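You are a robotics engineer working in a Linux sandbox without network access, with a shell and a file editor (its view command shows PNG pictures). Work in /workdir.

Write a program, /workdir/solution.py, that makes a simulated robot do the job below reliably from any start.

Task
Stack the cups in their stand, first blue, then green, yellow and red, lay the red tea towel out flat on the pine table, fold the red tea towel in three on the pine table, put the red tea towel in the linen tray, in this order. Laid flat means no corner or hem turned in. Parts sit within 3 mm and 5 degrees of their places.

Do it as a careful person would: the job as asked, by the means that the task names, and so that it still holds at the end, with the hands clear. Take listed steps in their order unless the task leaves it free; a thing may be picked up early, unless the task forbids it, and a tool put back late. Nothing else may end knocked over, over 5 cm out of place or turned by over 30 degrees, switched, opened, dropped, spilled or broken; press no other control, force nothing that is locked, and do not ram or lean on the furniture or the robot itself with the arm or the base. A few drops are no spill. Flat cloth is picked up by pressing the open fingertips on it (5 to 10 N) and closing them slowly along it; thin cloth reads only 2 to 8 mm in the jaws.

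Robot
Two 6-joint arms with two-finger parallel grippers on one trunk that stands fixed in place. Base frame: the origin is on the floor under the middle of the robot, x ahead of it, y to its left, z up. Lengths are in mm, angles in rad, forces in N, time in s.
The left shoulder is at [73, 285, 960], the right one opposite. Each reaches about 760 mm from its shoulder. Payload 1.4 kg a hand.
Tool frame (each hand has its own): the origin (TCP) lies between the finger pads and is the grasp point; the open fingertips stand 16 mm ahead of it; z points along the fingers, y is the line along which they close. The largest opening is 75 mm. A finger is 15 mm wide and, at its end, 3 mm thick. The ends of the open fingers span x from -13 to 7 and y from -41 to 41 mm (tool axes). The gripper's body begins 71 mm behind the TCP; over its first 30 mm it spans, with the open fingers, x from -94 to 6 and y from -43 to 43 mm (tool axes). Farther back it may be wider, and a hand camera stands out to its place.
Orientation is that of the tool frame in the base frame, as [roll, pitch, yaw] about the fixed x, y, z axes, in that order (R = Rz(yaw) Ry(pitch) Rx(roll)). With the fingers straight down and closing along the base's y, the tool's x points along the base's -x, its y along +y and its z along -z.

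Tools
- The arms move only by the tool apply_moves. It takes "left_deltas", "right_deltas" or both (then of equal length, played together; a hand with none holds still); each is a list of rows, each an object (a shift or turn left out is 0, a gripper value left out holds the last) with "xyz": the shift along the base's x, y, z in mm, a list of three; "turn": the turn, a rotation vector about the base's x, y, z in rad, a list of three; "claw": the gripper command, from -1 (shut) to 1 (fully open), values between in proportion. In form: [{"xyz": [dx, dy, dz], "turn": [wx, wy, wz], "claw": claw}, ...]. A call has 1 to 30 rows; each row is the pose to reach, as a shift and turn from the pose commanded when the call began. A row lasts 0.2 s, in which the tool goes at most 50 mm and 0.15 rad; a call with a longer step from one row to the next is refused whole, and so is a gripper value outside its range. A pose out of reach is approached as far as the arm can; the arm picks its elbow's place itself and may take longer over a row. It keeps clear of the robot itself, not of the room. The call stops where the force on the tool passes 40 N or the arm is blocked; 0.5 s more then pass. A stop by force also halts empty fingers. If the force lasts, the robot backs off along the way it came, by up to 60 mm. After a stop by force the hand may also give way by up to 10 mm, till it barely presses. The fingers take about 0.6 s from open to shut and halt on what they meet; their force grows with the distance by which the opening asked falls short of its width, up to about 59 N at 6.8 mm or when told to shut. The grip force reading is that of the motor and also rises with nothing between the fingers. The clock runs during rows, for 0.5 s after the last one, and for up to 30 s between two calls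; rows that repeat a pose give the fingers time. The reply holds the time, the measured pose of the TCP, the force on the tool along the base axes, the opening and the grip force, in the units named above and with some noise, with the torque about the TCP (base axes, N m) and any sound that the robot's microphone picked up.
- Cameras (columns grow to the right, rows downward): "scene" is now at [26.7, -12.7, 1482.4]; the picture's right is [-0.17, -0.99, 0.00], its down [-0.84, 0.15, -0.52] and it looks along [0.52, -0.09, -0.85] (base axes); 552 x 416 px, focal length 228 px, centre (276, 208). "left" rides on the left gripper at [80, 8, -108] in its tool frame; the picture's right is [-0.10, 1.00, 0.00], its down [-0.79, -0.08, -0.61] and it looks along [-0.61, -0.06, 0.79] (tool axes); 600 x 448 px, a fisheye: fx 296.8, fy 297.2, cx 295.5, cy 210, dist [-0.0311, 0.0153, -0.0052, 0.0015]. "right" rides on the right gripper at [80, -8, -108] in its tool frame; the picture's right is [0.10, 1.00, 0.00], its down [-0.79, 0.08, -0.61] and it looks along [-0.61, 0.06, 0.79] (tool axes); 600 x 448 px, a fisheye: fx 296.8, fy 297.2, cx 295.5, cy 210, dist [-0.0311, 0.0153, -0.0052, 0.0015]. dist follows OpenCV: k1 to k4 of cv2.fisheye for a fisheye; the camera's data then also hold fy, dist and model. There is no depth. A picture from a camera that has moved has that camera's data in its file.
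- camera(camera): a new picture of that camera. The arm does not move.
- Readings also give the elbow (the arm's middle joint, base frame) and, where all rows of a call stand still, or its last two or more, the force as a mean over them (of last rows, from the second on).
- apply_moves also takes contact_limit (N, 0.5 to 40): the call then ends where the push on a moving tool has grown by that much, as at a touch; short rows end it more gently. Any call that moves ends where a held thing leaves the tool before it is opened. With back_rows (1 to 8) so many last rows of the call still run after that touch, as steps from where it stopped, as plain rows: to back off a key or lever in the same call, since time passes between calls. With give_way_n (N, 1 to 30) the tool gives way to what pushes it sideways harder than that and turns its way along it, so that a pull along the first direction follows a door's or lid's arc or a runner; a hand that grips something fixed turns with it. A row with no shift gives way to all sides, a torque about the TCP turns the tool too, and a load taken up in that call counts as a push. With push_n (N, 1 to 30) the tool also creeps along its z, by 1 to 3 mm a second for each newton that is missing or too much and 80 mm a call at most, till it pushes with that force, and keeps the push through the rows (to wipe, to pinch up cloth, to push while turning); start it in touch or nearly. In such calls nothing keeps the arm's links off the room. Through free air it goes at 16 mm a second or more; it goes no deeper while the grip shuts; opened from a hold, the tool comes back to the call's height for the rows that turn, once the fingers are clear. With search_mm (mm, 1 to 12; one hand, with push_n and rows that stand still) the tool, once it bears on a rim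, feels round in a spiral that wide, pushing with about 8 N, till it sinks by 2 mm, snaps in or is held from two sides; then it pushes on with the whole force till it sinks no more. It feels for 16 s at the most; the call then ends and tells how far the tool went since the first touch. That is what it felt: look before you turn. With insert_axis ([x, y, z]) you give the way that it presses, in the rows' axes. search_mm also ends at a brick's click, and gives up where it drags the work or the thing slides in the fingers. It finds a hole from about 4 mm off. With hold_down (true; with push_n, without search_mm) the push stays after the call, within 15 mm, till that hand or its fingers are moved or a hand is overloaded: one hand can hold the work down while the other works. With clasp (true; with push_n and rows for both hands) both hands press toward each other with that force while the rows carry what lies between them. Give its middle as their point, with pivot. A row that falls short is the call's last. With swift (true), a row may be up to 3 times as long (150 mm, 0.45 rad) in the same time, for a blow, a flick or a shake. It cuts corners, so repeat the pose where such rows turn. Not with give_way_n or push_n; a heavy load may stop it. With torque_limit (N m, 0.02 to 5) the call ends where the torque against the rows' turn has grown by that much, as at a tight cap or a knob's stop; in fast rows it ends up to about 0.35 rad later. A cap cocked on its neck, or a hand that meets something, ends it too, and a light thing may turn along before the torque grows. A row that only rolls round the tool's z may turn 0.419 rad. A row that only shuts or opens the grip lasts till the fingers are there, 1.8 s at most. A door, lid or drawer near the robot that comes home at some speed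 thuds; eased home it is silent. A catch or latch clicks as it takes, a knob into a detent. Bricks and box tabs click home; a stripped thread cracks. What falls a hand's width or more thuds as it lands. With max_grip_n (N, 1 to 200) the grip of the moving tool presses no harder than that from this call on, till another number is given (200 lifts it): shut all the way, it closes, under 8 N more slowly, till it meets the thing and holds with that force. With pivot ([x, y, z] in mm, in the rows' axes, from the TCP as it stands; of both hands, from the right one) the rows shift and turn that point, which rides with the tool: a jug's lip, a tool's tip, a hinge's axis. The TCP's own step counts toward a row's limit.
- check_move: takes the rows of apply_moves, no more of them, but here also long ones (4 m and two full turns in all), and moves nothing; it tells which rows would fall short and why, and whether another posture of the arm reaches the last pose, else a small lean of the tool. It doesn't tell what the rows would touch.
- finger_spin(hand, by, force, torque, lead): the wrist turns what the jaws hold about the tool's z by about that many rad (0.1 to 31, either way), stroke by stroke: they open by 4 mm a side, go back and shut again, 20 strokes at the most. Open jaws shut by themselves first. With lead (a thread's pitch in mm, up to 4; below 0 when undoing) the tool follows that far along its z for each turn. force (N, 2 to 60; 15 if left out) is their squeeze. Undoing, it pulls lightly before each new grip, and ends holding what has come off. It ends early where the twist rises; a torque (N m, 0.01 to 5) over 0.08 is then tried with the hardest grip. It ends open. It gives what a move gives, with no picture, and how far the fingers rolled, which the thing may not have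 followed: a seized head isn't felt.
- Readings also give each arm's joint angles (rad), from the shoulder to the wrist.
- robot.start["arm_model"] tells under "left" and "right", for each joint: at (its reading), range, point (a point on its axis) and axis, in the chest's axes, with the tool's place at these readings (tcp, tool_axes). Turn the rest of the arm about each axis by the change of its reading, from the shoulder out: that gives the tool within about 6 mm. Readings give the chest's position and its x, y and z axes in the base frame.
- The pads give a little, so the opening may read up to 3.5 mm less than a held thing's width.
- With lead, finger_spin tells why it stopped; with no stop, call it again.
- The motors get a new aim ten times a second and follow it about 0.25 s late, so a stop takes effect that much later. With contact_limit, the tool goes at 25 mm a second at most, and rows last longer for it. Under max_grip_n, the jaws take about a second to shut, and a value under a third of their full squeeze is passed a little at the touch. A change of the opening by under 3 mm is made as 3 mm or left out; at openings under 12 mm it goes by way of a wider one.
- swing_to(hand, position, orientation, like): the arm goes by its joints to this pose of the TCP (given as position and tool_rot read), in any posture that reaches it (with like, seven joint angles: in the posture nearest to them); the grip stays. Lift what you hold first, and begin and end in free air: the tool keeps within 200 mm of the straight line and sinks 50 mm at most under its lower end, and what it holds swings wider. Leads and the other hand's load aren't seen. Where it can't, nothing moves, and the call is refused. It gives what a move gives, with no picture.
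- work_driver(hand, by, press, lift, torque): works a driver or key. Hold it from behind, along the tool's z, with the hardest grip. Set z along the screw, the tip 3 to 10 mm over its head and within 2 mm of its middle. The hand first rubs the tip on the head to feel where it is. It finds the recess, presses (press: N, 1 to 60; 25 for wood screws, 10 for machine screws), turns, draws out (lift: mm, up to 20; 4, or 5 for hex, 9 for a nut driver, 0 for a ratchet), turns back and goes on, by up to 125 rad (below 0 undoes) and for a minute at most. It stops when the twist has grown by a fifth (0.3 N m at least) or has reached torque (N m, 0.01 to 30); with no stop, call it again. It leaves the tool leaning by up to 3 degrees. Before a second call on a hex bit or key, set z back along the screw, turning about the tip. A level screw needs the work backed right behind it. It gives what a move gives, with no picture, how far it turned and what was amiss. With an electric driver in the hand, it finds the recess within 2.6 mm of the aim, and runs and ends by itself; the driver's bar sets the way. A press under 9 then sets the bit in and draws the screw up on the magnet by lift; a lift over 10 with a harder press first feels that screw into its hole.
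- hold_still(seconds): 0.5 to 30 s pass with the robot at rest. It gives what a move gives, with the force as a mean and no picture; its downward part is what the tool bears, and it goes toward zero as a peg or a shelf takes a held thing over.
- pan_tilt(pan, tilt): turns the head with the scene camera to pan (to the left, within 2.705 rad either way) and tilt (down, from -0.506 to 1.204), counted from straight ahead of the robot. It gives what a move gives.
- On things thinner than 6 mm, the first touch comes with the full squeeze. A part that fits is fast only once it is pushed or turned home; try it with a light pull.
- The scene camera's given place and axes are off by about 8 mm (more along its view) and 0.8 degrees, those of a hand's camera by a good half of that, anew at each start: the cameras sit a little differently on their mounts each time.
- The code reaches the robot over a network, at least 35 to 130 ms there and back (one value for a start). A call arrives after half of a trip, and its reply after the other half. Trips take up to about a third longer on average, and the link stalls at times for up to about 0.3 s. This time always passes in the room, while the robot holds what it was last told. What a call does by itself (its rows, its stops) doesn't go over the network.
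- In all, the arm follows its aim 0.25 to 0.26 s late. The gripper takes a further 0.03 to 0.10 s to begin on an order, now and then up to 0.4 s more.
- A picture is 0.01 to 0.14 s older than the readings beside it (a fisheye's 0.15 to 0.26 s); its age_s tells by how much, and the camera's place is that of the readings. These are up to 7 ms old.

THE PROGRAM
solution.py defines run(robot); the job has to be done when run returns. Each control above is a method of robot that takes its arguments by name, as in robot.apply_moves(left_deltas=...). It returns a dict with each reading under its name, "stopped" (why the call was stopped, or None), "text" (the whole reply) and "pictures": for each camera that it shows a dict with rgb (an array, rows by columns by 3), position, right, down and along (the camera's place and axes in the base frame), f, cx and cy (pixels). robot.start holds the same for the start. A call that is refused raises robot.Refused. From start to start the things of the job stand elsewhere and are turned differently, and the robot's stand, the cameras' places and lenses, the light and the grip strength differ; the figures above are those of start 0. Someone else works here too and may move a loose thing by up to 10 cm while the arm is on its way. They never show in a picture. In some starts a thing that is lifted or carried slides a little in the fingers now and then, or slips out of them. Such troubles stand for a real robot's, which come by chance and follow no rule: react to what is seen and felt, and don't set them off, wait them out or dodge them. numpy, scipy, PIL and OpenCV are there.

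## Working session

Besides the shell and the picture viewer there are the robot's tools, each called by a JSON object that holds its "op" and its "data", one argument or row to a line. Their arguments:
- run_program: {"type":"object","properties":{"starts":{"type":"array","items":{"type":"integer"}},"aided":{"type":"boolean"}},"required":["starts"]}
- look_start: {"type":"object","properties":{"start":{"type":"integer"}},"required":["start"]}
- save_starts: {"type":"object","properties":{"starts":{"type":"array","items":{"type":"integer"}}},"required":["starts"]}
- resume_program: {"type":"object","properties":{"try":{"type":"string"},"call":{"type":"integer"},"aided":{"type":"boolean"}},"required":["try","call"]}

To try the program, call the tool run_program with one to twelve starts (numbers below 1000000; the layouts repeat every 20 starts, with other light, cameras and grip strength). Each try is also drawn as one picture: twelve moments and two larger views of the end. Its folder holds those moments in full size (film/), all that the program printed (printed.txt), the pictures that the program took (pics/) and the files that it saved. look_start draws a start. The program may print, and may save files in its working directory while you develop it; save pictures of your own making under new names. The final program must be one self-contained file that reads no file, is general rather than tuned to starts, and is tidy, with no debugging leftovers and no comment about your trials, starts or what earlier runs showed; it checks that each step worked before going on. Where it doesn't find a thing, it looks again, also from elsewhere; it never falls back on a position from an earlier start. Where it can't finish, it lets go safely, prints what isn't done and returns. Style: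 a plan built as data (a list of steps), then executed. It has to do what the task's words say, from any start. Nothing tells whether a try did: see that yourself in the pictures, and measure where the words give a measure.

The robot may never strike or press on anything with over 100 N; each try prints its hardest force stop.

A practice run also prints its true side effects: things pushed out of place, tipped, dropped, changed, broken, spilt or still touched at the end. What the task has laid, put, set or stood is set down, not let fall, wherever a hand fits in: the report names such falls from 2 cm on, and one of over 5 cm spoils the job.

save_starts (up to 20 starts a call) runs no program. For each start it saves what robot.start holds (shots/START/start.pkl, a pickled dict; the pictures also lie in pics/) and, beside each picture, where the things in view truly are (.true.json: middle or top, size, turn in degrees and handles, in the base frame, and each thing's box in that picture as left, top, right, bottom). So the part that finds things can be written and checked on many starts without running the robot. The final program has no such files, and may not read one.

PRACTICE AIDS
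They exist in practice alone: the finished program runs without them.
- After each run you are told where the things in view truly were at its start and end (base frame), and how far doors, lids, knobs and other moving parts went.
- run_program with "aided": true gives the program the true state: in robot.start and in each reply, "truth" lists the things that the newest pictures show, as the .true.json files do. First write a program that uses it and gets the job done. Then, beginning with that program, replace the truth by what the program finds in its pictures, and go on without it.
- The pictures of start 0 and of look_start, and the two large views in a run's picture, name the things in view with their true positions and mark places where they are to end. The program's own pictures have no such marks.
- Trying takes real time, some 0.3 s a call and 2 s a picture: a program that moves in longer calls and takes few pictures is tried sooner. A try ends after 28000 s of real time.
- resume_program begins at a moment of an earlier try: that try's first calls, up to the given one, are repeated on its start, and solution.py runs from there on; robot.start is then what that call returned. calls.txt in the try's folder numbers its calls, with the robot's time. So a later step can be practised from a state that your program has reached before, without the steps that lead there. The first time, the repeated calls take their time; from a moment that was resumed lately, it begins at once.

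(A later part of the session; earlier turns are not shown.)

```bash
cd /workdir; cat src/h_cups.py
```

```text
# ---------------------------------------------------------------- stacking the cups

HANDLE_GRIP = np.array([45.0, 0.0, 29.0]), tool(np.pi, deg(55))
HANDLE_OPENING, RELEASE_OPENING, HANDLE_BACK, BODY_GRIP_HEIGHT = 36.0, 22.0, 26.0, 33.0
HANDLE_WIDTHS, BODY_WIDTHS = (2.5, 10.0), (47.0, 59.0)
CAMERA_PLACE, CAMERA_ALONG = np.array([80.0, 0.0, -108.0]), np.array([-0.61, 0.0, 0.79])
HOVER, CUP_GRIP_FORCE = STAND_HEIGHT + 12, 25.0


def claw_for(opening):
    return min(opening / 37.5 - 1, 1.0)


def pose_on(body, grip):
    """World pose of a grip that is given in a body's axes."""
    return body.world(grip[0]), body.axes @ grip[1]


def grip_of(body, pose):
    return body.local(pose[0]), body.axes.T @ pose[1]


def body_in(pose, grip):
    """Where a body is that a hand at this pose holds by this grip."""
    axes = pose[1] @ grip[1].T
    return Body(pose[0] - axes @ grip[0], axes)


def load_of(grip):
    return (CUP_HULL - grip[0]) @ grip[1]


class Stacker:
    """Puts cups into the stand. The wires leave room only for a cup held by its handle, so a cup
    whose handle is out of reach, or that stands in the hand's way, is first set down elsewhere."""

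    def __init__(self, worker, shift_towel, hand="right"):
        self.worker, self.rig, self.shift_towel = worker, worker.rig, shift_towel
        self.hand, self.arm = hand, worker.arms[hand]
        self.held = None

    @property
    def room(self):
        return self.worker.room

    @property
    def next_seat(self):
        return seat_height(len(self.room.stacked))

    def way_in_free(self, gap, heights):
        poses = [pose_on(self.room.seat(gap, height), HANDLE_GRIP) for height in (self.next_seat - 4, HOVER + 10)]
        poses += [shifted(pose, HANDLE_BACK * self.room.seat(gap, 0).axes[:, 0]) for pose in poses]
        return all(self.worker.fits(self.hand, pose, heights, hand_points(HANDLE_OPENING), 2.0) for pose in poses)

    def in_the_way(self, gap, colour):
        """The things that keep the hand from lowering this cup through a gap; None if it is out of reach."""
        loose, fixed = set(self.room.cups) - {colour} | {"towel"}, {"stand", colour}
        if not self.way_in_free(gap, self.room.heights(loose | fixed)):
            return None
        return [name for name in sorted(loose) if not self.way_in_free(gap, self.room.heights(loose - {name} | fixed, 12.0))]

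    def choose_gap(self, colour):
        def cost(gap):
            blocking = self.in_the_way(gap, colour)
            if blocking is None:
                return np.inf
            handle = self.room.seat(gap, 0).axes[:, 0]
            turn = abs(wrap(bearing(-handle) - bearing(self.room.stand.position - SHOULDER[self.hand])))
            unlike = any(other != gap for other in self.room.stacked.values())
            return 2 * turn + 0.5 * len(blocking) + 2 * ("towel" in blocking) + 3 * unlike

        gap = min(range(4), key=cost)
        if cost(gap) == np.inf:
            raise Failure("the stand is out of reach")
        return gap

    def handle_free(self, cup, heights):
        """Whether the hand can come at the cup's handle and lift it."""
        pose = pose_on(cup, HANDLE_GRIP)
        poses = pose, shifted(pose, HANDLE_BACK * cup.axes[:, 0]), shifted(pose, 130 * UP)
        return cup.tilt < deg(6) and all(
            self.worker.fits(self.hand, pose, heights, hand_points(HANDLE_OPENING), 5.0, 0.12) for pose in poses)

    def body_grips(self, cup, heights):
        """Grips from above that keep the fingers off the handle and have room, the best first."""
        grips = []
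        for turn, lean in product(deg([-40, -25, -10, 10, 25, 40, 130, 145, 160, 180, 200, 215, 230]), deg([0, 12, 24, 36, 45])):
            grip = BODY_GRIP_HEIGHT * UP, tool(turn, lean)
            if self.has_room(cup, grip, heights):
                grips.append((lean + 0.2 * np.abs(self.arm.solve(pose_on(cup, grip))[4:]).sum(), grip))
        return [grip for _, grip in sorted(grips, key=lambda entry: entry[0])]

    def edge_risk(self, spots):
        """How much of the table is lacking for a cup to tumble on, should it slip while it is lifted there."""
        return np.maximum(self.room.table.outside(spots + 90 * unit(level(SHOULDER[self.hand] - spots))) + 120, 0)

    def free_spots(self, colour, gap, wary=False):
        """Where a cup can stand flat and clear of the hand's way to the stand; the near and safe spots first."""
        room, seat = self.room, self.room.seat(gap, 0)
        spots = room.table.grid(20.0, 45.0).reshape(-1, 3)
        around = room.heights({colour}, 52.0, wary)[room.cells(spots)]
        if room.board:
            spots[room.board.outside(spots) < -32, 2] = BOARD_TOP
        along, aside = seat.local(spots)[:, :2].T
        free = (around <= spots[:, 2]) & (length(spots - seat.position) > 130)
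        free &= (along < 0) | (along > 290) | (np.abs(aside) > 95)
        spots = spots[free & (length(level(spots - SHOULDER[self.hand])) < 580)]
        return spots[np.argsort(length(spots - room.cups[colour].position) + 4 * self.edge_risk(spots))]

    def places(self, colour, gap, wary=False):
        """Ways to stand a cup on the free spots with its handle in reach."""
        spots, heights = self.free_spots(colour, gap, wary), self.room.heights({colour}, 12.0, wary)
        for turns in ((0, 25, -25), (50, -50, 75, -75)):
            for spot, turn in product(spots, deg(turns)):
                place = replace(self.room.cups[colour], position=spot, axes=rot_z(bearing(SHOULDER[self.hand] - spot) + turn))
                if self.handle_free(place, heights):
                    yield place

    def has_room(self, cup, grip, heights):
        pose = pose_on(cup, grip)
        return self.arm.reaches(shifted(pose, 50 * UP), 0.06) and self.worker.fits(self.hand, pose, heights, hand_points(75.0))

    def plan_move(self, colour, gap):
        """A grip on the cup's body and a place to stand it, or None."""
        cup, heights = self.room.cups[colour], self.room.heights({colour}, 12.0)
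        if cup.toppled:
            return self.plan_righting(colour, gap, heights)
        grips = self.body_grips(cup, heights) or self.body_grips(cup, self.room.heights({colour}, 4.0))
        return first((grip, place) for place in (self.places(colour, gap) if grips else ())
                     for grip in grips if self.has_room(place, grip, heights))

    def plan_righting(self, colour, gap, heights):
        """A grip across a toppled cup, and a place where the hand, leaning the other way, leaves it
        with its mouth about a quarter turn higher; if need be, first one where it only lies better."""
        close, spots = self.room.heights({colour}, 4.0), self.free_spots(colour, gap)[:60:4]

        def moves(cup, swings):
            yaws = [bearing(cup.axes[:, 2])] if cup.lying else cup.yaw + deg([125, -125, 0, 40, -40])
            for swing, yaw, way, lean in product(deg(swings), yaws, (1, -1), deg([45, 35, 25, 15, 5, -10, -25, -40, -52])):
                axes = tool(yaw + (way < 0) * np.pi, -way * lean)
                grip = grip_of(cup, (cup.world(CUP_MIDDLE) - 5 * axes[:, 2], axes))
                possible = swing - lean < deg(60) and self.has_room(cup, grip, close)
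                for spot, turn in product(spots if possible else (), deg([0, 45, -45, 90, -90])):
                    axes = tool(bearing(spot - SHOULDER[self.hand]) + turn, way * (swing - lean)) @ grip[1].T
                    place = Cup(spot - level(axes @ CUP_MIDDLE) - (CUP_BODY @ axes[2]).min() * UP, axes)
                    if self.has_room(place, grip, heights):
                        yield grip, place

        cup = self.room.cups[colour]
        return (first(moves(cup, [90])) or first(move for move in moves(cup, [0]) if first(moves(move[1], [90])))
                or first(moves(cup, [78, 66])))

    def see_cup(self, colour, doubt, from_above=False):
        """Measures a cup anew with the hand's camera; from above, its handle too."""
        view, old = self.rig.look(self.hand), self.room.cups[colour]
        fit = fit_cup(old, colour, view, doubt, 0.1) if doubt else fit_side(old, colour, view)
        cup = Cup(fit.position, fit.axes, fit.match, old.votes)
        cup = cup.voted(handle_scores(fit, view)) if from_above else cup
        trace("see", colour, view, old, cup, cup.sure)
        if cup.match < (0.55 if doubt else 0.35):
            raise Slip("the %s cup is not where it was" % colour)
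        self.room.cups[colour] = cup if cup.tilt > deg(5) else upright(cup)
        return self.room.cups[colour]

    def look_over(self, colour):
        """Looks down on a cup from several sides, till it is clear where its handle points."""
        cup, heights = self.room.cups[colour], self.room.heights((), 16.0)
        for turn in bearing(cup.position - SHOULDER[self.hand]) + deg([0, 55, -55]):
            poses = ((cup.position + 110 * UP, tool(turn, lean)) for lean in deg([0, 12, 24, 36]))
            pose = not cup.sure and first(pose for pose in poses if self.worker.fits(self.hand, pose, heights, hand_points(75.0)))
            if pose:
                self.worker.travel(self.hand, pose, 1.0)
                cup = self.see_cup(colour, 24.0, True)

    def shut(self, colour, grip, widths):
        """Shuts the fingers on a cup and makes sure that they hold it."""
        opening = self.worker.grip(self.hand, -1.0, CUP_GRIP_FORCE)
        trace("shut", opening, grip[0])
        if not widths[0] < opening < widths[1]:
            raise Slip("the fingers missed the %s cup" % colour)
        self.held = colour, grip, widths

    def let_go(self):
        """Opens the hand and takes it up; a leaning hand first backs off."""
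        self.held = None
        self.worker.grip(self.hand, max(self.arm.claw, claw_for(self.arm.opening + 30)))
        pose = self.arm.pose
        if pose[1][2, 2] > -np.cos(deg(48)):
            pose = shifted(pose, -HANDLE_BACK * unit(level(pose[1][:, 2])))
        self.rig.move(self.hand, pose, shifted(pose, 55 * UP), step=14.0)

    def set_down(self, place, hover):
        """Carries the held cup low to a place, and stands it there."""
        colour, grip, _ = self.held
        pose = pose_on(place, grip)
        self.worker.travel(self.hand, shifted(pose, hover * UP), without={colour}, load=load_of(grip), wary=hover > 30)
        self.room.cups[colour] = place
        self.rig.move(self.hand, shifted(pose, -3 * UP), step=7.0, free=False)
        trace("down", self.arm.opening, self.arm.pose[0] - pose[0])
        self.let_go()

    def clear(self):
        """Stands a cup that is still held on a free spot, and takes the hand away."""
        if self.held and self.held[2][0] < self.arm.opening < self.held[2][1]:
            colour, _, widths = self.held
            gap = min(range(4), key=lambda gap: self.room.seat(gap, 0).axes[0, 0])
            place = widths == HANDLE_WIDTHS and first(self.places(colour, gap, wary=True))
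            try:
                self.set_down(place or self.room.cups[colour], 45.0)
            except Slip:
                self.let_go()
        elif self.arm.claw < 0:
            self.let_go()
        self.worker.park()

    def move_cup(self, colour, grip, place):
        planned = self.room.cups[colour]
        self.worker.travel(self.hand, shifted(pose_on(planned, grip), 55 * UP), 1.0)
        cup = self.see_cup(colour, 20.0, True)
        if length(turn_of(cup.axes @ planned.axes.T)) > deg(15):
            return
        pose = pose_on(cup, grip)
        if not self.rig.move(self.hand, shifted(pose, 40 * UP), pose, step=14.0):
            raise Slip("the hand was stopped over the %s cup" % colour)
        self.rig.settle(self.hand, 2.5, 1)
        self.shut(colour, grip_of(cup, self.arm.pose), BODY_WIDTHS)
        self.set_down(replace(place, votes=cup.votes), 22.0)
        if cup.toppled:
            self.worker.search()
        else:
            self.see_cup(colour, 20.0, True)

    def take_handle(self, colour):
        """Pinches the cup's handle and lifts it."""
        def before(cup):
            return shifted(pose_on(upright(cup), HANDLE_GRIP), HANDLE_BACK * heading(cup.yaw))

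        self.worker.travel(self.hand, shifted(before(self.room.cups[colour]), 115 * UP), 1.0)
        pose = before(self.see_cup(colour, 20.0))
        self.rig.move(self.hand, shifted(pose, 80 * UP), pose, step=20.0, claw=claw_for(HANDLE_OPENING))
        cup = upright(self.see_cup(colour, 0.0))
        self.rig.move(self.hand, pose_on(cup, HANDLE_GRIP), step=8.0)
        self.rig.settle(self.hand, 2.0, 2)
        self.shut(colour, (cup.local(self.arm.pose[0]) * [1, 0, 1], HANDLE_GRIP[1]), HANDLE_WIDTHS)
        self.rig.move(self.hand, shifted(self.arm.pose, 30 * UP), step=10.0)

    def see_held(self, view):
        """The held cup as the picture shows it, for it may have slid or tipped in the fingers."""
        colour, (point, axes), _ = self.held
        fits = []
        for pitch in deg([0, 9, -9, 20, -20]):
            guess = body_in(view.tool, (point, rot([0, pitch, 0]) @ axes))
            fits.append(fit_body(guess, np.r_[2.5, 1.5, 2.0, 0.03, 0.05, 1e-4], [view], cup_marks(colour), (6.0, 3.0, 1.5), point))
            if fits[-1].match > 0.85:
                break
        cup = max(fits, key=lambda fit: fit.match)
        tipped = length(turn_of(grip_of(cup, view.tool)[1] @ axes.T))
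        trace("held", cup.match, grip_of(cup, view.tool)[0], np.degrees(turn_of(grip_of(cup, view.tool)[1] @ axes.T)), len(fits))
        if cup.match < 0.5 or tipped > deg(8):
            raise Slip("the %s cup has slipped in the fingers" % colour)
        return cup

    def see_stand(self, view, held, gap, doubt):
        """Measures the stand by its wires; returns how far off it was. With cups in it the picture
        tells little about its distance."""
        pile, seat = list(self.room.pile().items()), self.room.seat(gap, 0)
        hidden = [held.world(CUP_BODY)] + [cup.world(CUP_MOUTH) for _, cup in pile[-1:]]
        shifts = box(np.arange(-doubt, doubt + 0.1, 1.5), np.arange(-doubt, doubt + 0.1, 0.5), [0])
        stand = fit_wires(seat, [view], hidden, shifts, deg([0.0] if pile else np.arange(-5, 5.1, 1.25)))
        off = seat.local(stand.position)
        trace("both", "", view, held, held, self.room.stand, stand, off)
        gone = any(shows_cup([view], colour, cup.position) is False for colour, cup in pile[-1:])
        if gone or stand.match < 0.17 or abs(off[1]) > 7:
            raise Slip("the stand is not where it was")
        change = [np.clip(off[0] / 2, -2, 2), off[1], 0] if pile else off
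        self.room.stand = Body(seat.world(change), stand.axes @ rot_z(-gap * np.pi / 2))
        return length(off)

    def lookout(self, gap):
        """A pose from which the other hand's camera sees the pile's sides between the wires,
        as near and as square to the gap as it can; or None."""
        room, hand = self.room, OTHER[self.hand]
        seat, heights, low = room.seat(gap, self.next_seat - 20), room.heights((), 16.0), room.heights({"stand"}, 4.0)
        busy = self.worker.body_points(self.hand, self.arm.solve(pose_on(room.seat(gap, HOVER), HANDLE_GRIP)), hand_points(20.0))
        sights = sorted((distance / np.sin(turn) ** 2 + height / 2, distance, seat.yaw + np.pi - turn, height)
                        for distance, turn, height in product(range(260, 660, 30), deg([114, 66, 125, 55, 45, 35]), (160, 220, 280)))
        for (_, distance, way, height), lean, toe in product(sights, deg([35, 50, 62]), deg([22, -22])):
            axes, camera = tool(way + toe, lean), at_height(seat.position - distance * heading(way), TABLE_Z + height)
            pose = camera - axes @ CAMERA_PLACE, axes
            if (unit(seat.position - camera) @ axes @ CAMERA_ALONG > np.cos(deg(37))
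                    and room.clearance(low, np.linspace(camera, seat.position + 25 * UP, 40)) > 0
                    and self.worker.fits(hand, pose, heights, hand_points(20.0), 10.0)
                    and cdist(carried(pose, hand_points(20.0)[::4]), busy[::4]).min() > 70):
                return pose
        return None

    def see_from_side(self, gap, colour, cup, shape=CUP_BODY):
        """How a cup sits over its seat, as the other hand's camera shows both in one picture.
        Along that camera's line of sight the cup is taken to be where it was thought to be."""
        view, seat = self.rig.look(OTHER[self.hand]), self.room.seat(gap, self.next_seat)
        view.clear = clear_of(view, [carried(self.arm.pose, part) for part in gripper_parts(self.arm.opening)[:5]])
        seen = fit_body(cup, np.r_[6.0, 6.0, 5.0, 0.05, 0.05, 1e-4], [view], cup_marks(colour, shape), (14.0, 7.0, 3.0, 1.5), CUP_MIDDLE)
        view.position = view.position + cup.world(CUP_MIDDLE) - seen.world(CUP_MIDDLE)
        hidden = [cup.world(shape)]
        if self.room.stacked:
            name, model = list(self.room.pile().items())[-1]
            view.clear = clear_of(view, hidden)
            below = fit_body(model, np.r_[5.0, 2.0, 4.0, 0.02, 0.02, 1e-4], [view], cup_marks(name, CUP_WALL), (10.0, 5.0, 3.0, 1.5), CUP_HEIGHT * UP)
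            off = below.world(CUP_HEIGHT * UP) - model.world(CUP_HEIGHT * UP)
        else:
            model = self.room.seat(gap, 0)
            below = fit_disc(model, view, hidden)
            off = below.position - model.position
        ray = unit(seat.position - view.position)
        off = seat.axes.T @ (off - ray * (off @ seat.axes[:, 1]) / (ray @ seat.axes[:, 1]))
        trace("side", colour, view, cup, seen, model, below, off, np.degrees(seat.axes.T @ np.cross(UP, seen.axes[:, 2])))
        return off, seen.match, below.match

    def insert(self, gap):
        """Lowers the held cup between the wires till it bears on its seat, lets go, and looks whether it sits there."""
        def over(height, back=0.0):
            seat = self.room.seat(gap, height + rise)
            return shifted(pose_on(seat, grip), back * seat.axes[:, 0])

        def miss(height):
            return self.room.seat(gap, height + rise).local(body_in(self.arm.pose, grip).position)

        def watch():
            off, seen, below = self.see_from_side(gap, colour, body_in(self.arm.pose, grip))
            if min(seen, below) < 0.4:
                return rise
            self.room.stand = replace(self.room.stand, position=self.room.seat(gap, 0).world([off[0], 0, 0]))
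            return off[2]

        (colour, grip, _), lowest, rise = self.held, self.next_seat, 0.0
        self.worker.travel(self.hand, over(HOVER + 10), without={colour}, load=load_of(grip))
        lookout = self.lookout(gap)
        trace("LOOKOUT", lookout and lookout[0])
        if lookout:
            self.worker.travel(OTHER[self.hand], lookout, -0.9)
        for doubt in (9.0, 6.0, 3.0):
            view = self.rig.look(self.hand)
            held = self.see_held(view)
            off = self.see_stand(view, held, gap, doubt)
            grip = grip_of(held, view.tool)
            if lookout:
                watch()
            aside = self.room.seat(gap, 0).local(held.position)[:2]
            self.rig.move(self.hand, over(HOVER), step=8.0)
            if length(aside) < 3.5:
                break
        for height in sorted({max(HOVER - 40, lowest + 15), lowest + 15}, reverse=True):
            moved = self.rig.move(self.hand, over(height), step=9.0)
            trace("lower", height, miss(height), self.arm.force)
            if not moved or length(miss(height)) > 7.5 or self.arm.opening < HANDLE_WIDTHS[0]:
                self.rig.move(self.hand, over(HOVER + 10), step=9.0, free=False)
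                raise Slip("the %s cup does not go into the stand" % colour)
        self.rig.look(self.hand)
        if lookout:
            rise = watch()
        self.rig.move(self.hand, over(lowest + 10), step=4.0)
        self.rig.settle(self.hand, 1.0, 2)
        trace("lower", lowest + 10, miss(lowest + 10), self.arm.force)
        height = lowest + 1
        self.rig.move(self.hand, over(height), step=4.0, free=False)
        trace("lower", height, miss(height), self.arm.force)
        if lookout:
            self.see_from_side(gap, colour, body_in(self.arm.pose, grip), CUP_WALL)
        self.held = None
        self.worker.grip(self.hand, claw_for(RELEASE_OPENING))
        if lookout:
            self.see_from_side(gap, colour, self.room.seat(gap, lowest + rise), CUP_WALL)
        self.rig.move(self.hand, over(height, HANDLE_BACK), over(lowest + 60, HANDLE_BACK + 20), step=12.0)
        view, seat = self.rig.look(self.hand), self.room.seat(gap, lowest)
        if lookout:
            self.see_from_side(gap, colour, self.room.seat(gap, lowest + rise), CUP_WALL)
        cup = fit_side(seat, colour, view)
        trace("see", colour, view, seat, cup, seat.local(cup.position))
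        self.rig.move(self.hand, over(HOVER + 10, HANDLE_BACK + 20), step=20.0, claw=1.0)
        if cup.match < 0.25 or abs(cup.position[2] - seat.position[2]) > 8:
            raise Slip("the %s cup is not seen on its seat" % colour)
        self.room.stacked[colour] = gap
        del self.room.cups[colour]

    def advance(self, colour):
        """Does the next thing that brings this cup into the stand."""
        gap = self.choose_gap(colour)
        blocking = self.in_the_way(gap, colour)
        name = "towel" if "towel" in blocking else (blocking + [colour])[0]
        trace("ADVANCE", colour, gap, blocking)
        if name != "towel":
            self.look_over(name)
        cup, move = self.room.cups[colour], name != "towel" and self.plan_move(name, gap)
        safer = move and self.edge_risk(move[1].position) < self.edge_risk(cup.position) - 40
        if name == colour and not safer and self.handle_free(cup, self.room.heights({colour})):
            self.take_handle(colour)
            self.insert(gap)
        elif move:
            self.move_cup(name, *move)
        else:
            self.make_room(name, gap)

    def make_room(self, name, gap):
        """Moves a cup that stands close to the named thing or, without one, the towel."""
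        cups = self.room.cups
        for colour in cups if name in cups else ():
            if colour != name and length(cups[colour].position - cups[name].position) < 110:
                self.look_over(colour)
                move = self.plan_move(colour, gap)
                if move and length(move[1].position - cups[name].position) > 110:
                    return self.move_cup(colour, *move)
        self.worker.park()
        return self.shift_towel()

    def stack(self, colour):
        for _ in range(14):
            self.worker.park()
            if colour not in self.room.stacked and not self.worker.all_in_place():
                self.worker.search()
            try:
                if colour not in self.room.stacked:
                    self.advance(colour)
            except Slip as slip:
                trace("SLIP", slip)
                self.clear()
                self.worker.search()
            if colour in self.room.stacked:
                return
        raise Failure("the %s cup could not be stacked" % colour)
```

```bash
cd /workdir; cat src/d_things.py
```

```text
# ---------------------------------------------------------------- cups, stand, board and tray

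CUP_CHROMA = {"blue": (-0.29, -0.5), "green": (-0.63, 0.63), "yellow": (0.3, 1.6), "red": (1.1, 0.25)}
NEUTRAL_CHROMA = np.array([0.12, 0.25])
CUP_RADIUS, CUP_HEIGHT, CUP_PITCH, HANDLE_TUBE = 27.0, 46.0, 39.0, 2.7
HANDLE_LINE = np.array([[r, 0, z] for r, z in ((29, 38.5), (33, 38.5), (37, 38.2), (41, 36.5), (43.5, 33), (44.3, 29),
                                               (44.3, 25), (43.5, 21.5), (41, 18.3), (37, 16.8), (33, 16.5), (29, 16.5))])
STAND_RADIUS, STAND_FLOOR, STAND_HEIGHT, WIRE_RADIUS = 40.0, 6.0, 151.0, 2.0
WIRE_PROFILE = ((6.0, 32.0), (135.0, 32.0), (151.0, 36.5))
BOARD_HALF, BOARD_TOP = np.array([95.0, 90.0]), TABLE_Z + 8
TRAY_HALF, TRAY_FLOOR, TRAY_TOP = np.array([175.0, 100.0]), TABLE_Z + 6, TABLE_Z + 35


def first(findings):
    return next(filter(None, findings), None)


def rings(profile, count=48):
    """Points on a surface of revolution given as (radius, height) pairs."""
    angles = np.linspace(0, 2 * np.pi, count, endpoint=False)
    return np.vstack([np.c_[r * np.cos(angles), r * np.sin(angles), np.full(count, z)] for r, z in profile])


CUP_BODY = rings(((21.5, 0), (22.8, 1.3), (26, 7), (26.6, 8.5), (26.6, 45), (25.7, 46)))
CUP_WALL = rings(((26.6, 7.5), (26.6, 45), (25.7, 46)))
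CUP_MOUTH = rings(((24.3, 45.2),))
CUP_MIDDLE = CUP_HEIGHT / 2 * UP
HANDLE_TURNS = deg(np.arange(0, 360, 2))
LEANING_STANCES = [rot(deg(14) * heading(turn)) for turn in deg(np.arange(0, 360, 60))]
TOPPLED_STANCES = [rot([np.pi, 0, 0])] + [rot_z(turn) @ rot([0, -np.pi / 2, 0]) for turn in deg(np.arange(0, 360, 30))]
STAND_DISC = rings(((39.5, 0), (40, 1), (40, 4), (38, 6)))
TRAY_HULL = np.vstack([rings(((12, 2), (12, 34)), 16) + corner for corner in box((163, -163), (88, -88), [0])])


def wire_points(heights):
    """Points of the stand's four wires at the given heights, in the stand's axes."""
    radii = np.interp(heights, *np.transpose(WIRE_PROFILE))
    return np.array([heading(np.pi / 4 + k * np.pi / 2) * radii[:, None] + UP * heights[:, None] for k in range(4)])


@dataclass
class Body:
    """A cup or the stand: the middle of its foot and its axes. A cup's x points to its handle,
    the stand's x to a gap between two wires. match is the share of its outline that was seen."""
    position: np.ndarray
    axes: np.ndarray = field(default_factory=lambda: np.eye(3))
    match: float = 0.0

    def world(self, points):
        return self.position + np.asarray(points, float) @ self.axes.T

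    def local(self, points):
        return (points - self.position) @ self.axes

    @property
    def yaw(self):
        return bearing(self.axes[:, 0])

    @property
    def tilt(self):
        return float(np.arccos(np.clip(self.axes[2, 2], -1, 1)))

    @property
    def toppled(self):
        return self.tilt > deg(45)


@dataclass
class Cup(Body):
    """votes holds, for each of HANDLE_TURNS about the cup's axis, the evidence that the handle is there."""
    votes: np.ndarray = field(default_factory=lambda: np.zeros(len(HANDLE_TURNS)))

    @property
    def lying(self):
        return self.toppled and self.tilt < deg(135)

    def voted(self, scores):
        """The cup turned to its handle, with new evidence added to the faded old. The handle of a
        lying cup is of no account, for it rests on the table."""
        if self.lying:
            return self
        votes = self.votes / max(self.votes.max() / 0.6, 1) + ndimage.gaussian_filter1d(scores, 1.5, mode="wrap")
        best = votes.argmax()
        return replace(self, axes=self.axes @ rot_z(HANDLE_TURNS[best]), votes=np.roll(votes, -best))

    @property
    def sure(self):
        return self.lying or self.votes[0] - self.votes[np.abs(wrap(HANDLE_TURNS)) > deg(30)].max() > 0.15


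def upright(cup):
    return replace(cup, position=cup.world(CUP_MIDDLE) - CUP_MIDDLE, axes=rot_z(cup.yaw))


@derived
def colour_score(view, colour):
    """Per pixel, from 0 to 1: how much it looks like the glaze of that cup."""
    target = np.array(CUP_CHROMA[colour]) - NEUTRAL_CHROMA
    along, across = np.moveaxis((view.chroma - NEUTRAL_CHROMA) @ np.array([target, [target[1], -target[0]]]).T, 2, 0)
    return ramp((along - np.abs(across)) / (target @ target), 0.1, 0.7)


def redness(view):
    return view.chroma[..., 0] - view.chroma[..., 1]


@derived
def greyness(view):
    """Per pixel, 1 on grey things and 0 on the pine top or anything more colourful."""
    grid = Slab(np.array([500.0, 0.0]), 0.0, np.array([200.0, 450.0]), TABLE_Z).grid(12.0)
    strength = length(view.chroma - [0.03, 0.06]).astype(np.float32)
    seen = view.look(strength, grid[view.sees(grid)])
    wood = np.clip(np.median(seen), 0.2, 0.45) if len(seen) > 50 else 0.37
    return 1 - ramp(strength / wood, 0.3, 0.95)


def plan_of(views, image_of, grid, heights):
    """Plan view of the table: at each cell the least score over the heights, averaged over the views."""
    total, weight = 0, 1e-3
    for view in views:
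        layers = [np.dstack([grid[..., :2], np.full(grid.shape[:2], z)]) for z in heights]
        seen = np.all([view.sees(layer) for layer in layers], 0) * unit(view.position - grid)[..., 2] ** 2
        total = total + seen * np.min([view.look(image_of(view), layer) for layer in layers], 0)
        weight = weight + seen
    return total / weight, weight > 0.05


def find_spots(plan, grid, inner, gap, outer):
    """Up to three cells where a disc of high scores stands out from the ring round it, the clearest first."""
    step = length(grid[1, 0] - grid[0, 0])
    span = np.arange(-int(outer / step), int(outer / step) + 1) * step
    radius = np.hypot(*np.meshgrid(span, span))
    disc, ring = radius <= inner, (radius >= gap) & (radius <= outer)
    contrast = cv2.filter2D(plan.astype(np.float32), -1, (disc / disc.sum() - ring / ring.sum()).astype(np.float32))
    peaks = (contrast > 0.15) & (contrast == ndimage.maximum_filter(contrast, len(span) // 2))
    return grid[peaks][np.argsort(-contrast[peaks])][:3]


def outline(view, points, count):
    """Evenly spaced world points on the outline of a convex body, their pixels and outward normals."""
    pixels = view.project(points)
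    order = cv2.convexHull(pixels.astype(np.float32), returnPoints=False).ravel()
    order = np.r_[order, order[0]]
    sides = np.diff(pixels[order], axis=0)
    way = np.r_[0, np.cumsum(length(sides))]
    spots = (np.arange(count) + 0.5) * way[-1] / count
    found = np.array([np.interp(spots, way, points[order, k]) for k in range(3)]).T
    tangents = unit(sides[np.searchsorted(way, spots) - 1])
    return found, view.project(found), np.c_[tangents[:, 1], -tangents[:, 0]]


def probe(pixels, normals, reach):
    offsets = np.arange(-reach, reach + 0.1, 0.25)
    return offsets, pixels[:, None] + offsets[:, None] * normals[:, None]


def outline_marks(view, image, clear, points, reach, least=0.25, count=72):
    """Where the image drops across a convex body's outline: world points, pixels found, normals."""
    found, pixels, normals = outline(view, points, count)
    offsets, probes = probe(pixels, normals, reach)
    width = (1.2 + reach / 8) * normals[:, None]
    drop = sample(image, probes - width) - sample(image, probes + width)
    drop *= (sample(clear, probes - width) > 0.99) * (sample(clear, probes + width) > 0.99)
    offset, strength = strongest_step(drop, offsets)
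    keep = (strength > least) & (sample(clear, pixels) > 0.99)
    return found[keep], (pixels + offset[:, None] * normals)[keep], normals[keep], (sample(clear, pixels) > 0.99).sum()


def fit_body(prior, spread, views, marks_of, reaches=(7.0, 4.0, 2.0, 1.5), pivot=None):
    """Moves a body till its model agrees with the marks found in the views.

    spread holds the prior's uncertainty along and about the body's own axes; reaches are in mm."""
    pivot = np.zeros(3) if pivot is None else pivot

    def moved(scaled):
        change = scaled * spread
        turn = rot(change[3:])
        return Body(prior.world(change[:3] + pivot - turn @ pivot), prior.axes @ turn)

    def misses(scaled, marks):
        body = moved(scaled)
        return np.concatenate([((v.project(body.world(points)) - pixels) * normals).sum(1)
                               for v, (points, pixels, normals) in zip(views, marks)])

    def residuals(scaled, marks, scale):
        miss = misses(scaled, marks)
        return np.r_[scaled, 0.7 * np.sign(miss) * np.sqrt(np.log1p((miss / scale) ** 2))]

    scaled = np.zeros(6)
    for reach in reaches:
        body, marks, possible = moved(scaled), [], 0
        for view in views:
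            size = view.focal[0] / length(body.position - view.position)
            points, pixels, normals, count = marks_of(view, body, max(2.0, reach * size))
            marks.append((body.local(points), pixels, normals))
            possible += count
        scaled = least_squares(residuals, scaled, args=(marks, max(0.7, reach / 3)), max_nfev=8).x
    body = moved(scaled)
    body.match = float((np.abs(misses(scaled, marks)) < max(1.5, 1.2 * size)).sum() / max(possible, 30))
    return body


@derived
def likeness(view, colour):
    """Per pixel, rising towards the colour of that cup; its steps show on any background."""
    return -length(view.chroma - CUP_CHROMA[colour])


def cup_marks(colour, shape=CUP_BODY):
    """Marks on a cup's outline and on the edge of its shaded inside."""
    def marks(view, cup, reach):
        outer = outline_marks(view, likeness(view, colour), view.clear, cup.world(shape), reach, 0.1, 48)
        if unit(view.position - cup.world(CUP_HEIGHT * UP)) @ cup.axes[:, 2] < 0.15:
            return outer
        inner = outline_marks(view, -view.light, view.clear, cup.world(CUP_MOUTH), min(reach, 5.0), 0.1)
        return [np.vstack(pair) for pair in zip(outer[:3], inner[:3])] + [outer[3] + inner[3]]
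    return marks


def shift_to_mouth(cup, colour, view, doubt):
    """The cup moved level to where its mouth fits the picture best."""
    span = np.arange(-doubt, doubt + 0.1, 1.0)
    shifts = np.dstack(np.meshgrid(span, span, 0.0)).reshape(-1, 1, 3)

    def on_ring(image, radius):
        return view.look(image, cup.world(rings(((radius, CUP_HEIGHT),), 32)) + shifts)

    glaze, like = colour_score(view, colour), likeness(view, colour)
    step = np.clip(on_ring(view.light, 25.5) - on_ring(view.light, 21.5), -0.1, 0.3)
    step += 0.5 * np.clip(on_ring(like, 25.0) - on_ring(like, 30.0), -0.1, 0.3) + 0.2 * on_ring(glaze, 21.5)
    best = (step * on_ring(view.clear, 25.0)).mean(1).argmax()
    return Body(cup.position + shifts[best, 0], cup.axes)


def handle_scores(cup, view):
    """For each turn of the cup, how well its handle would lie on a thin strip in the picture:
    one of the wall's colour beside the cup, or one of any shade in front of it."""
    size = view.focal[0] / length(cup.position - view.position)
    line = np.array([HANDLE_LINE[1:-1] @ rot_z(turn).T for turn in HANDLE_TURNS])
    points = cup.world(line).reshape(-1, 3)
    tangents = unit(np.gradient(line, axis=1) @ cup.axes.T).reshape(-1, 3)
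    pixels, normals = view.normals(points, np.stack([tangents, tangents], 1))
    image = blur(view.features(), 0.3 + 0.5 * size)
    body = view.cover(cup.world(CUP_BODY))
    wall = body & ~view.cover(cup.world(CUP_MOUTH), 2)
    glaze = np.median(image[wall if wall.sum() > 20 else body], 0)
    middle, left, right = (sample(image, pixels + side * (1.3 * HANDLE_TUBE * size + 1.5) * normals) for side in (0, 1, -1))
    ridge, way = middle - (left + right) / 2, glaze - (left + right) / 2
    beside = ((ridge * unit(way)).sum(1) - 0.3 * np.abs(((left - right) * unit(way)).sum(1))) / np.maximum(length(way), 0.25)
    before = 10 * length(ridge) - 3 * length(left - right)
    is_beside = sample(view.clear * ~view.cover(cup.world(CUP_BODY), int(1 + size)), pixels)
    is_before = sample(view.clear * ndimage.binary_erosion(wall, np.ones((3, 3))), pixels)
    is_before *= cup.local(points)[:, :2] @ cup.local(view.position)[:2] > 0
    scores = is_beside * (np.clip(beside, 0, 0.7) - 0.17) + 0.5 * is_before * (np.clip(before, 0, 0.7) - 0.25)
    return scores.reshape(line.shape[:2]).mean(1) * min(size, 2.0)


def fit_cup(cup, colour, view, doubt, tilt=0.06):
    """A cup's pose in one view, searched round the given one; its turn is kept."""
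    if cup.toppled:
        upward = np.abs(cup.axes[2])
        spread = np.r_[8 - 5 * upward, (0.05 + 0.2 * upward) * [1, 1, 1e-3]]
        return fit_body(cup, spread, [view], cup_marks(colour), (12.0, 6.0, 3.0, 1.5), CUP_MIDDLE)
    cup = shift_to_mouth(cup, colour, view, doubt)
    spread = np.r_[4.0, 4.0, 3.0, tilt, tilt, 1e-4]
    return fit_body(cup, spread, [view], cup_marks(colour), (3.0, 2.0, 1.5), CUP_HEIGHT * UP)


def fit_side(cup, colour, view):
    """A cup's pose in a close view from the side, where its shaded wall may show little of its colour."""
    image = view.features()
    like = -length(image - np.median(image[view.cover(cup.world(CUP_BODY)) & (view.clear > 0)], 0)).astype(np.float32)

    def marks(view, body, reach):
        return outline_marks(view, like, view.clear, body.world(CUP_BODY), reach, 0.1, 48)

    fit = fit_cup(cup, colour, view, 0.0, 0.04)
    if fit.match > 0.55:
        return fit
    return fit_body(cup, np.r_[2.0, 4.0, 3.0, 0.04, 0.04, 1e-4], [view], marks, (5.0, 3.0, 2.0, 1.5), CUP_HEIGHT * UP)


def mouth_lean(cup, view):
    """Which way and how far a cup leans, by the shape of its dark mouth in a slanting view, and how clear that is."""
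    shifts, found = box(np.arange(-9, 9.1, 1.0), np.arange(-22, 22.1, 0.5), [0])[:, None, :2], []
    for lean in box(deg(np.arange(-12, 24.1, 1.5)), deg(np.arange(-9, 9.1, 3.0)), [0]):
        top = Body(cup.world(CUP_HEIGHT * UP), cup.axes @ rot(np.cross(UP, lean)))
        _, pixels, normals = outline(view, top.world(CUP_MOUTH - CUP_HEIGHT * UP), 32)
        step = sample(view.light, pixels + shifts + normals) - sample(view.light, pixels + shifts - normals)
        found.append((np.tanh(step / 0.25).mean(1).max(), lean))
    clearness, lean = max(found, key=lambda entry: entry[0])
    return lean, clearness


def cup_in_stance(stance, spot, colour, views):
    """How well the hands' views show a cup in that stance near a spot, the nearest views counting most."""
    rough = Body(at_height(spot, TABLE_Z + CUP_RADIUS) - stance @ CUP_MIDDLE, stance)
    views = [view for view in views if view.fisheye and view.sees(rough.world(CUP_BODY)).mean() > 0.8]
    fits = [fit_cup(rough, colour, view, 14.0, 0.08) for view in views]
    weights = np.array([(300 / length(view.position - rough.position)) ** 4 for view in views])
    matches = np.array([fit.match for fit in fits])
    match = weights @ matches / (weights.sum() + 0.05)
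    trace("cup_at", colour, spot, match, np.sort(matches).round(2).tolist())
    if match < 0.6:
        return Cup(rough.position, stance)
    weights *= matches > 0.5
    mouth = np.average([fit.world(CUP_HEIGHT * UP) for fit in fits], 0, weights)
    axis = unit(np.average([fit.axes[:, 2] for fit in fits], 0, weights))
    cup = Cup(mouth - CUP_HEIGHT * axis, rot(np.cross(stance[:, 2], axis)) @ stance, match)
    return cup.voted(sum(handle_scores(fit, view) for view, fit in zip(views, fits) if fit.match > 0.5))


def cup_at(spot, colour, views):
    """The cup near a spot: upright if it looks so, else leaning or toppled, as fits best; or None."""
    def best(stances):
        return max((cup_in_stance(stance, spot, colour, views) for stance in stances), key=lambda cup: cup.match)

    cup = best([np.eye(3)])
    for stances, doubtful, lead in ((LEANING_STANCES, 0.86, 0.06), (TOPPLED_STANCES, 0.8, 0.1)):
        other = best(stances) if cup.match < doubtful else cup
        cup = other if other.match > max(cup.match + lead, 0.8) else cup
    return cup if cup.match else None


def cup_spots(colour, views, table, height=0.0):
    """Where a cup may be whose foot is so high above the table."""
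    grid = table.grid(4.0, -30.0)
    plan, _ = plan_of(views, lambda view: colour_score(view, colour), grid, TABLE_Z + height + np.array([36, 48]))
    return find_spots(plan, grid, 24, 38, 52)


def find_cup(colour, views, table):
    """A cup anywhere on the table, if need be only as a spot of its colour; or None."""
    spots = cup_spots(colour, views, table)
    return first(cup_at(spot, colour, views) for spot in spots) or first(Cup(spot + 3 * UP) for spot in spots)


def shows_cup(views, colour, place, least=0.6):
    """Whether the mouth of a cup at that place has its colour, in those views that take it in."""
    mouth = place + rings(((14, CUP_HEIGHT), (21, CUP_HEIGHT)), 12)
    fills = [view.look(colour_score(view, colour), mouth[view.sees(mouth)]).mean()
             for view in views if view.sees(mouth).mean() > 0.3]
    trace("fill", colour, [round(float(f), 2) for f in fills])
    return bool(np.median(fills) > least) if fills else None


def seat_height(storey):
    return STAND_FLOOR + CUP_PITCH * storey


def shows_walls(views, colours, place):
    """Whether there is a tinge of these colours, one above the other, on a pile at that place."""
    def tinge(view, storey, colour):
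        toward = CUP_RADIUS * unit(level(view.position - place))
        wall = [place + toward @ rot_z(turn) + (seat_height(storey) + z) * UP
                for turn, z in product((-0.5, 0, 0.5), (6, 16, 26, 36, 46))]
        return np.percentile(view.look(colour_score(view, colour), np.array(wall)), 80)

    trace("tinge", place, [round(float(max(tinge(view, *cup) for view in views)), 2) for cup in enumerate(colours)])
    return all(max(tinge(view, *cup) for view in views) > 0.1 for cup in enumerate(colours))


@derived
def thin_things(view):
    """Per pixel, from 0 to 1: how much it stands out from the broad background, as a wire does."""
    off = blur(np.log(view.rgb + np.float32(8)) - np.log(cv2.medianBlur(view.rgb, 25) + np.float32(8)), 0.7)
    contrast = np.abs(off.mean(2)) + 1.5 * np.abs(off[..., 0] - off[..., 2])
    return ramp(cv2.morphologyEx(contrast, cv2.MORPH_CLOSE, np.ones((1, 3))), 0.05, 0.3)


def wire_scores(view, stands, clear):
    """For each candidate pose of the stand, how well its wires lie on thin things in the picture."""
    wires = wire_points(np.arange(18.0, STAND_HEIGHT, 5.0)).reshape(-1, 3)
    points = np.array([stand.world(wires) for stand in stands])
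    aside = unit(np.cross(stands[0].position - view.position, UP))
    pixel = length(stands[0].position - view.position) / view.focal[0]
    thin = thin_things(view)
    on = np.mean([view.look(thin, points + share * WIRE_RADIUS * aside) for share in (-0.6, 0, 0.6)], 0)
    off = np.minimum(*[view.look(thin, points + side * (WIRE_RADIUS + 2 * pixel) * aside) for side in (1, -1)])
    return ((on - off) * view.look(clear, points)).mean(1)


def distant_wire_scores(view, stands, inside):
    """The same for a view in which a wire is but a strip of two or three pixels; cups inside hide the far wires."""
    wires, shades = wire_points(np.arange(14.0, STAND_HEIGHT, 4.0)).reshape(-1, 3), np.dstack([view.light, view.chroma / 2])
    points, sight = np.array([stand.world(wires) for stand in stands]), stands[0].position - view.position
    aside, flank = unit(np.cross(sight, UP)), WIRE_RADIUS + 1.2 * length(sight) / view.focal[0]
    left, *middle, right = (view.look(shades, points + off * aside) for off in (-flank, -1.2, 0, 1.2, flank))
    strip = length(np.mean(middle, 0) - (left + right) / 2) - length(left - right) / 2
    near = wires @ stands[0].axes.T @ level(sight) < 0
    shown = np.where(near, view.look(view.clear, points), view.look(clear_of(view, inside), points))
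    return (np.clip(2.5 * strip, -0.25, 0.9) * shown).mean(1)


def clear_of(view, hidden):
    """1 where a picture shows neither the hand nor any of the convex point sets."""
    clear = view.clear.copy()
    for points in hidden:
        clear[view.cover(points, 3)] = 0
    return clear


def fit_wires(stand, shifts, turns, scores_of):
    """The stand moved by the best of the shifts and turns, which are given in its own axes."""
    changes = np.array(list(product(shifts, turns)))
    scores = scores_of([Body(stand.world(shift), stand.axes @ rot(turn)) for shift, turn in changes])
    shift, turn = np.average(changes, 0, np.exp((scores - scores.max()) / 0.006))
    return Body(stand.world(shift), stand.axes @ rot(turn), scores.max())


def centre_on_cups(view, cups):
    """Moves a distant view's camera across its line of sight till the cups' colours fill their outlines."""
    ray = unit(np.mean([cup.position for cup in cups.values()], 0) - view.position)
    aside, toward = unit(np.cross(ray, UP)), -CUP_RADIUS * unit(level(ray))
    span, heights = np.arange(-36, 36.1, 1.5), np.arange(10, 43, 8)[:, None] * UP
    shifts = box(span, span, [0])[:, None] @ np.array([aside, np.cross(aside, ray), ray])
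    inside = np.vstack([toward @ rot_z(turn) + heights for turn in np.linspace(-1, 1, 7)])
    outside = np.vstack([heights + 33 * aside, heights - 33 * aside, toward - 5 * UP + np.linspace(-15 * aside, 15 * aside, 5)])
    scores = sum(sign * view.look(colour_score(view, colour), cup.position + points + shifts).mean(1)
                 for colour, cup in cups.items() for sign, points in ((1, inside), (-1, outside)))
    view.position = view.position - shifts[scores.argmax(), 0]


def off_axis(view, stand, cups):
    """How far the last of the cups lies off the stand's axis, across the line of sight; None if unclear.
    Wires and disc in the same picture serve as the measure, so the camera's own errors drop out."""
    centre_on_cups(view, cups)
    colour, cup = list(cups.items())[-1]
    cup = fit_body(cup, np.r_[4.0, 4.0, 4.0, 0.02, 0.02, 1e-4], [view], cup_marks(colour), (9.0, 5.0, 3.0, 2.0), CUP_MIDDLE)
    ray = unit(level(stand.position - view.position))
    aside = np.cross(ray, UP)
    turns = [stand.axes.T @ (roll * ray + yaw * UP) for roll, yaw in product(deg(np.arange(-2, 2.1, 0.4)), deg(np.arange(-8, 8.1, 2)))]
    inside = [other.world(CUP_BODY) for other in cups.values()]
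    shifts = np.arange(-8, 8.1, 0.4)[:, None] * (aside @ stand.axes)
    wires = fit_wires(stand, shifts, turns, lambda stands: distant_wire_scores(view, stands, inside))
    disc = fit_disc(wires, view, inside)
    middle = cup.world(CUP_MIDDLE)
    axis = wires.world((middle[2] - TABLE_Z) * UP) + (disc.match > 0.8) * (disc.position - wires.position) / 2
    off = (middle - axis) @ np.cross(unit(level(middle - view.position)), UP)
    trace("side", colour, view, cup, wires, disc, off)
    return (off * aside, wires.yaw) if cup.match > 0.5 and wires.match > 0.1 else None


def fit_disc(stand, view, hidden):
    """The stand's place by the rim of its grey disc."""
    clear = clear_of(view, hidden)

    def marks(view, body, reach):
        return outline_marks(view, greyness(view), clear, body.world(STAND_DISC), reach)

    return fit_body(stand, np.r_[6.0, 6.0, 2.0, 1e-4, 1e-4, 1e-4], [view], marks, (15.0, 6.0, 3.0, 2.0))


def stand_spots(views, table, colours):
    """Where the stand may be: under the pile of these cups or, without any, at a grey disc."""
    if colours:
        spots = cup_spots(colours[-1], views, table, seat_height(len(colours) - 1))
        return [spot for spot in spots if shows_walls(views, colours[:-1], spot)]
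    grid = table.grid(3.0, 8.0)
    plan, seen = plan_of(views, greyness, grid, [TABLE_Z + STAND_FLOOR])
    return find_spots(plan * seen, grid, 38, 45, 60)


def stand_at(spot, views, hidden, storeys):
    """The stand that the hands' views show near a spot, with so many cups in it; or None."""
    rough = Body(at_height(spot, TABLE_Z))
    views = [view for view in views if view.fisheye and view.sees(rough.world(STAND_DISC)).mean() > 0.7]
    views = sorted(views, key=lambda view: length(view.position - rough.position))[:5]
    pile = [rough.world(CUP_BODY + seat_height(storey) * UP) for storey in range(storeys)]
    fits = [fit_disc(rough, view, hidden + pile) for view in views]
    trace("stand_at", spot, *fits)
    if not fits or np.median([fit.match for fit in fits]) < 0.4:
        return None
    turns = deg(np.arange(0, 90, 1.5))
    scores = sum(wire_scores(view, [Body(fit.position, rot_z(turn)) for turn in turns], clear_of(view, hidden))
                 for view, fit in zip(views, fits))
    turn = turns[ndimage.gaussian_filter1d(scores, 1.5, mode="wrap").argmax()]
    return Body(np.median([fit.position for fit in fits], 0), rot_z(turn), np.median([fit.match for fit in fits]))


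def find_stand(views, table, hidden, colours):
    """The stand anywhere on the table, or None."""
    return first(stand_at(spot, views, hidden, len(colours)) for spot in stand_spots(views, table, colours))


def find_slab(view, image, table, half, top):
    """The board or the tray: the rectangle of its size that the image fills best."""
    grid = table.grid(4.0, -40.0)
    plan = view.look(image, np.dstack([grid[..., :2], np.full(grid.shape[:2], top)])) * (table.outside(grid) < -6)
    span = np.arange(-55, 56) * 4.0
    cells = np.dstack(np.meshgrid(span, span, 0.0, indexing="ij"))
    best = (-np.inf, None)
    for yaw in deg(np.arange(-90, 90, 2)):
        outside = Slab(np.zeros(2), yaw, half, top).outside(cells)
        inner, ring = (outside < 0) & (outside > -25), (outside > 0) & (outside < 20)
        contrast = cv2.filter2D(plan.astype(np.float32), -1, (inner / inner.sum() - ring / ring.sum()).astype(np.float32))
        index = np.unravel_index(contrast.argmax(), contrast.shape)
        if contrast[index] > best[0]:
            best = (contrast[index], Slab(grid[index][:2], table.yaw + yaw, half, top))
    return best[1] if best[0] > 0.25 else None


def find_board(view, table):
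    return find_slab(view, greyness(view), table, BOARD_HALF, BOARD_TOP)


def find_tray(view, table, least=0.4):
    """The tray is darker than the pine round it, and brown; None if its outline is not clear."""
    grid = table.grid(8.0, 10.0)
    dark = ramp(np.percentile(view.look(view.light, grid), 60) - view.light, 0.2, 0.55)
    brown = 1 - ramp(length(view.chroma - [0.48, 0.49]), 0.25, 0.4)
    tray = find_slab(view, dark * brown, table, TRAY_HALF, (TRAY_FLOOR + TRAY_TOP) / 2)
    if tray is None:
        return None
    clear = view.clear * (redness(view) < 0.3)

    def marks(view, body, reach):
        return outline_marks(view, -view.light, clear, body.world(TRAY_HULL), reach, 0.15, 120)

    body = Body(at_height(tray.centre, TABLE_Z), rot_z(tray.yaw))
    body = fit_body(body, np.r_[10.0, 10.0, 1e-4, 1e-4, 1e-4, 0.05], [view], marks, (22.0, 14.0, 8.0))
    clearly = body.match * view.sees(body.world(TRAY_HULL)).mean() > least
    return Slab(body.position[:2], body.yaw, TRAY_HALF, TRAY_TOP) if clearly else None
```

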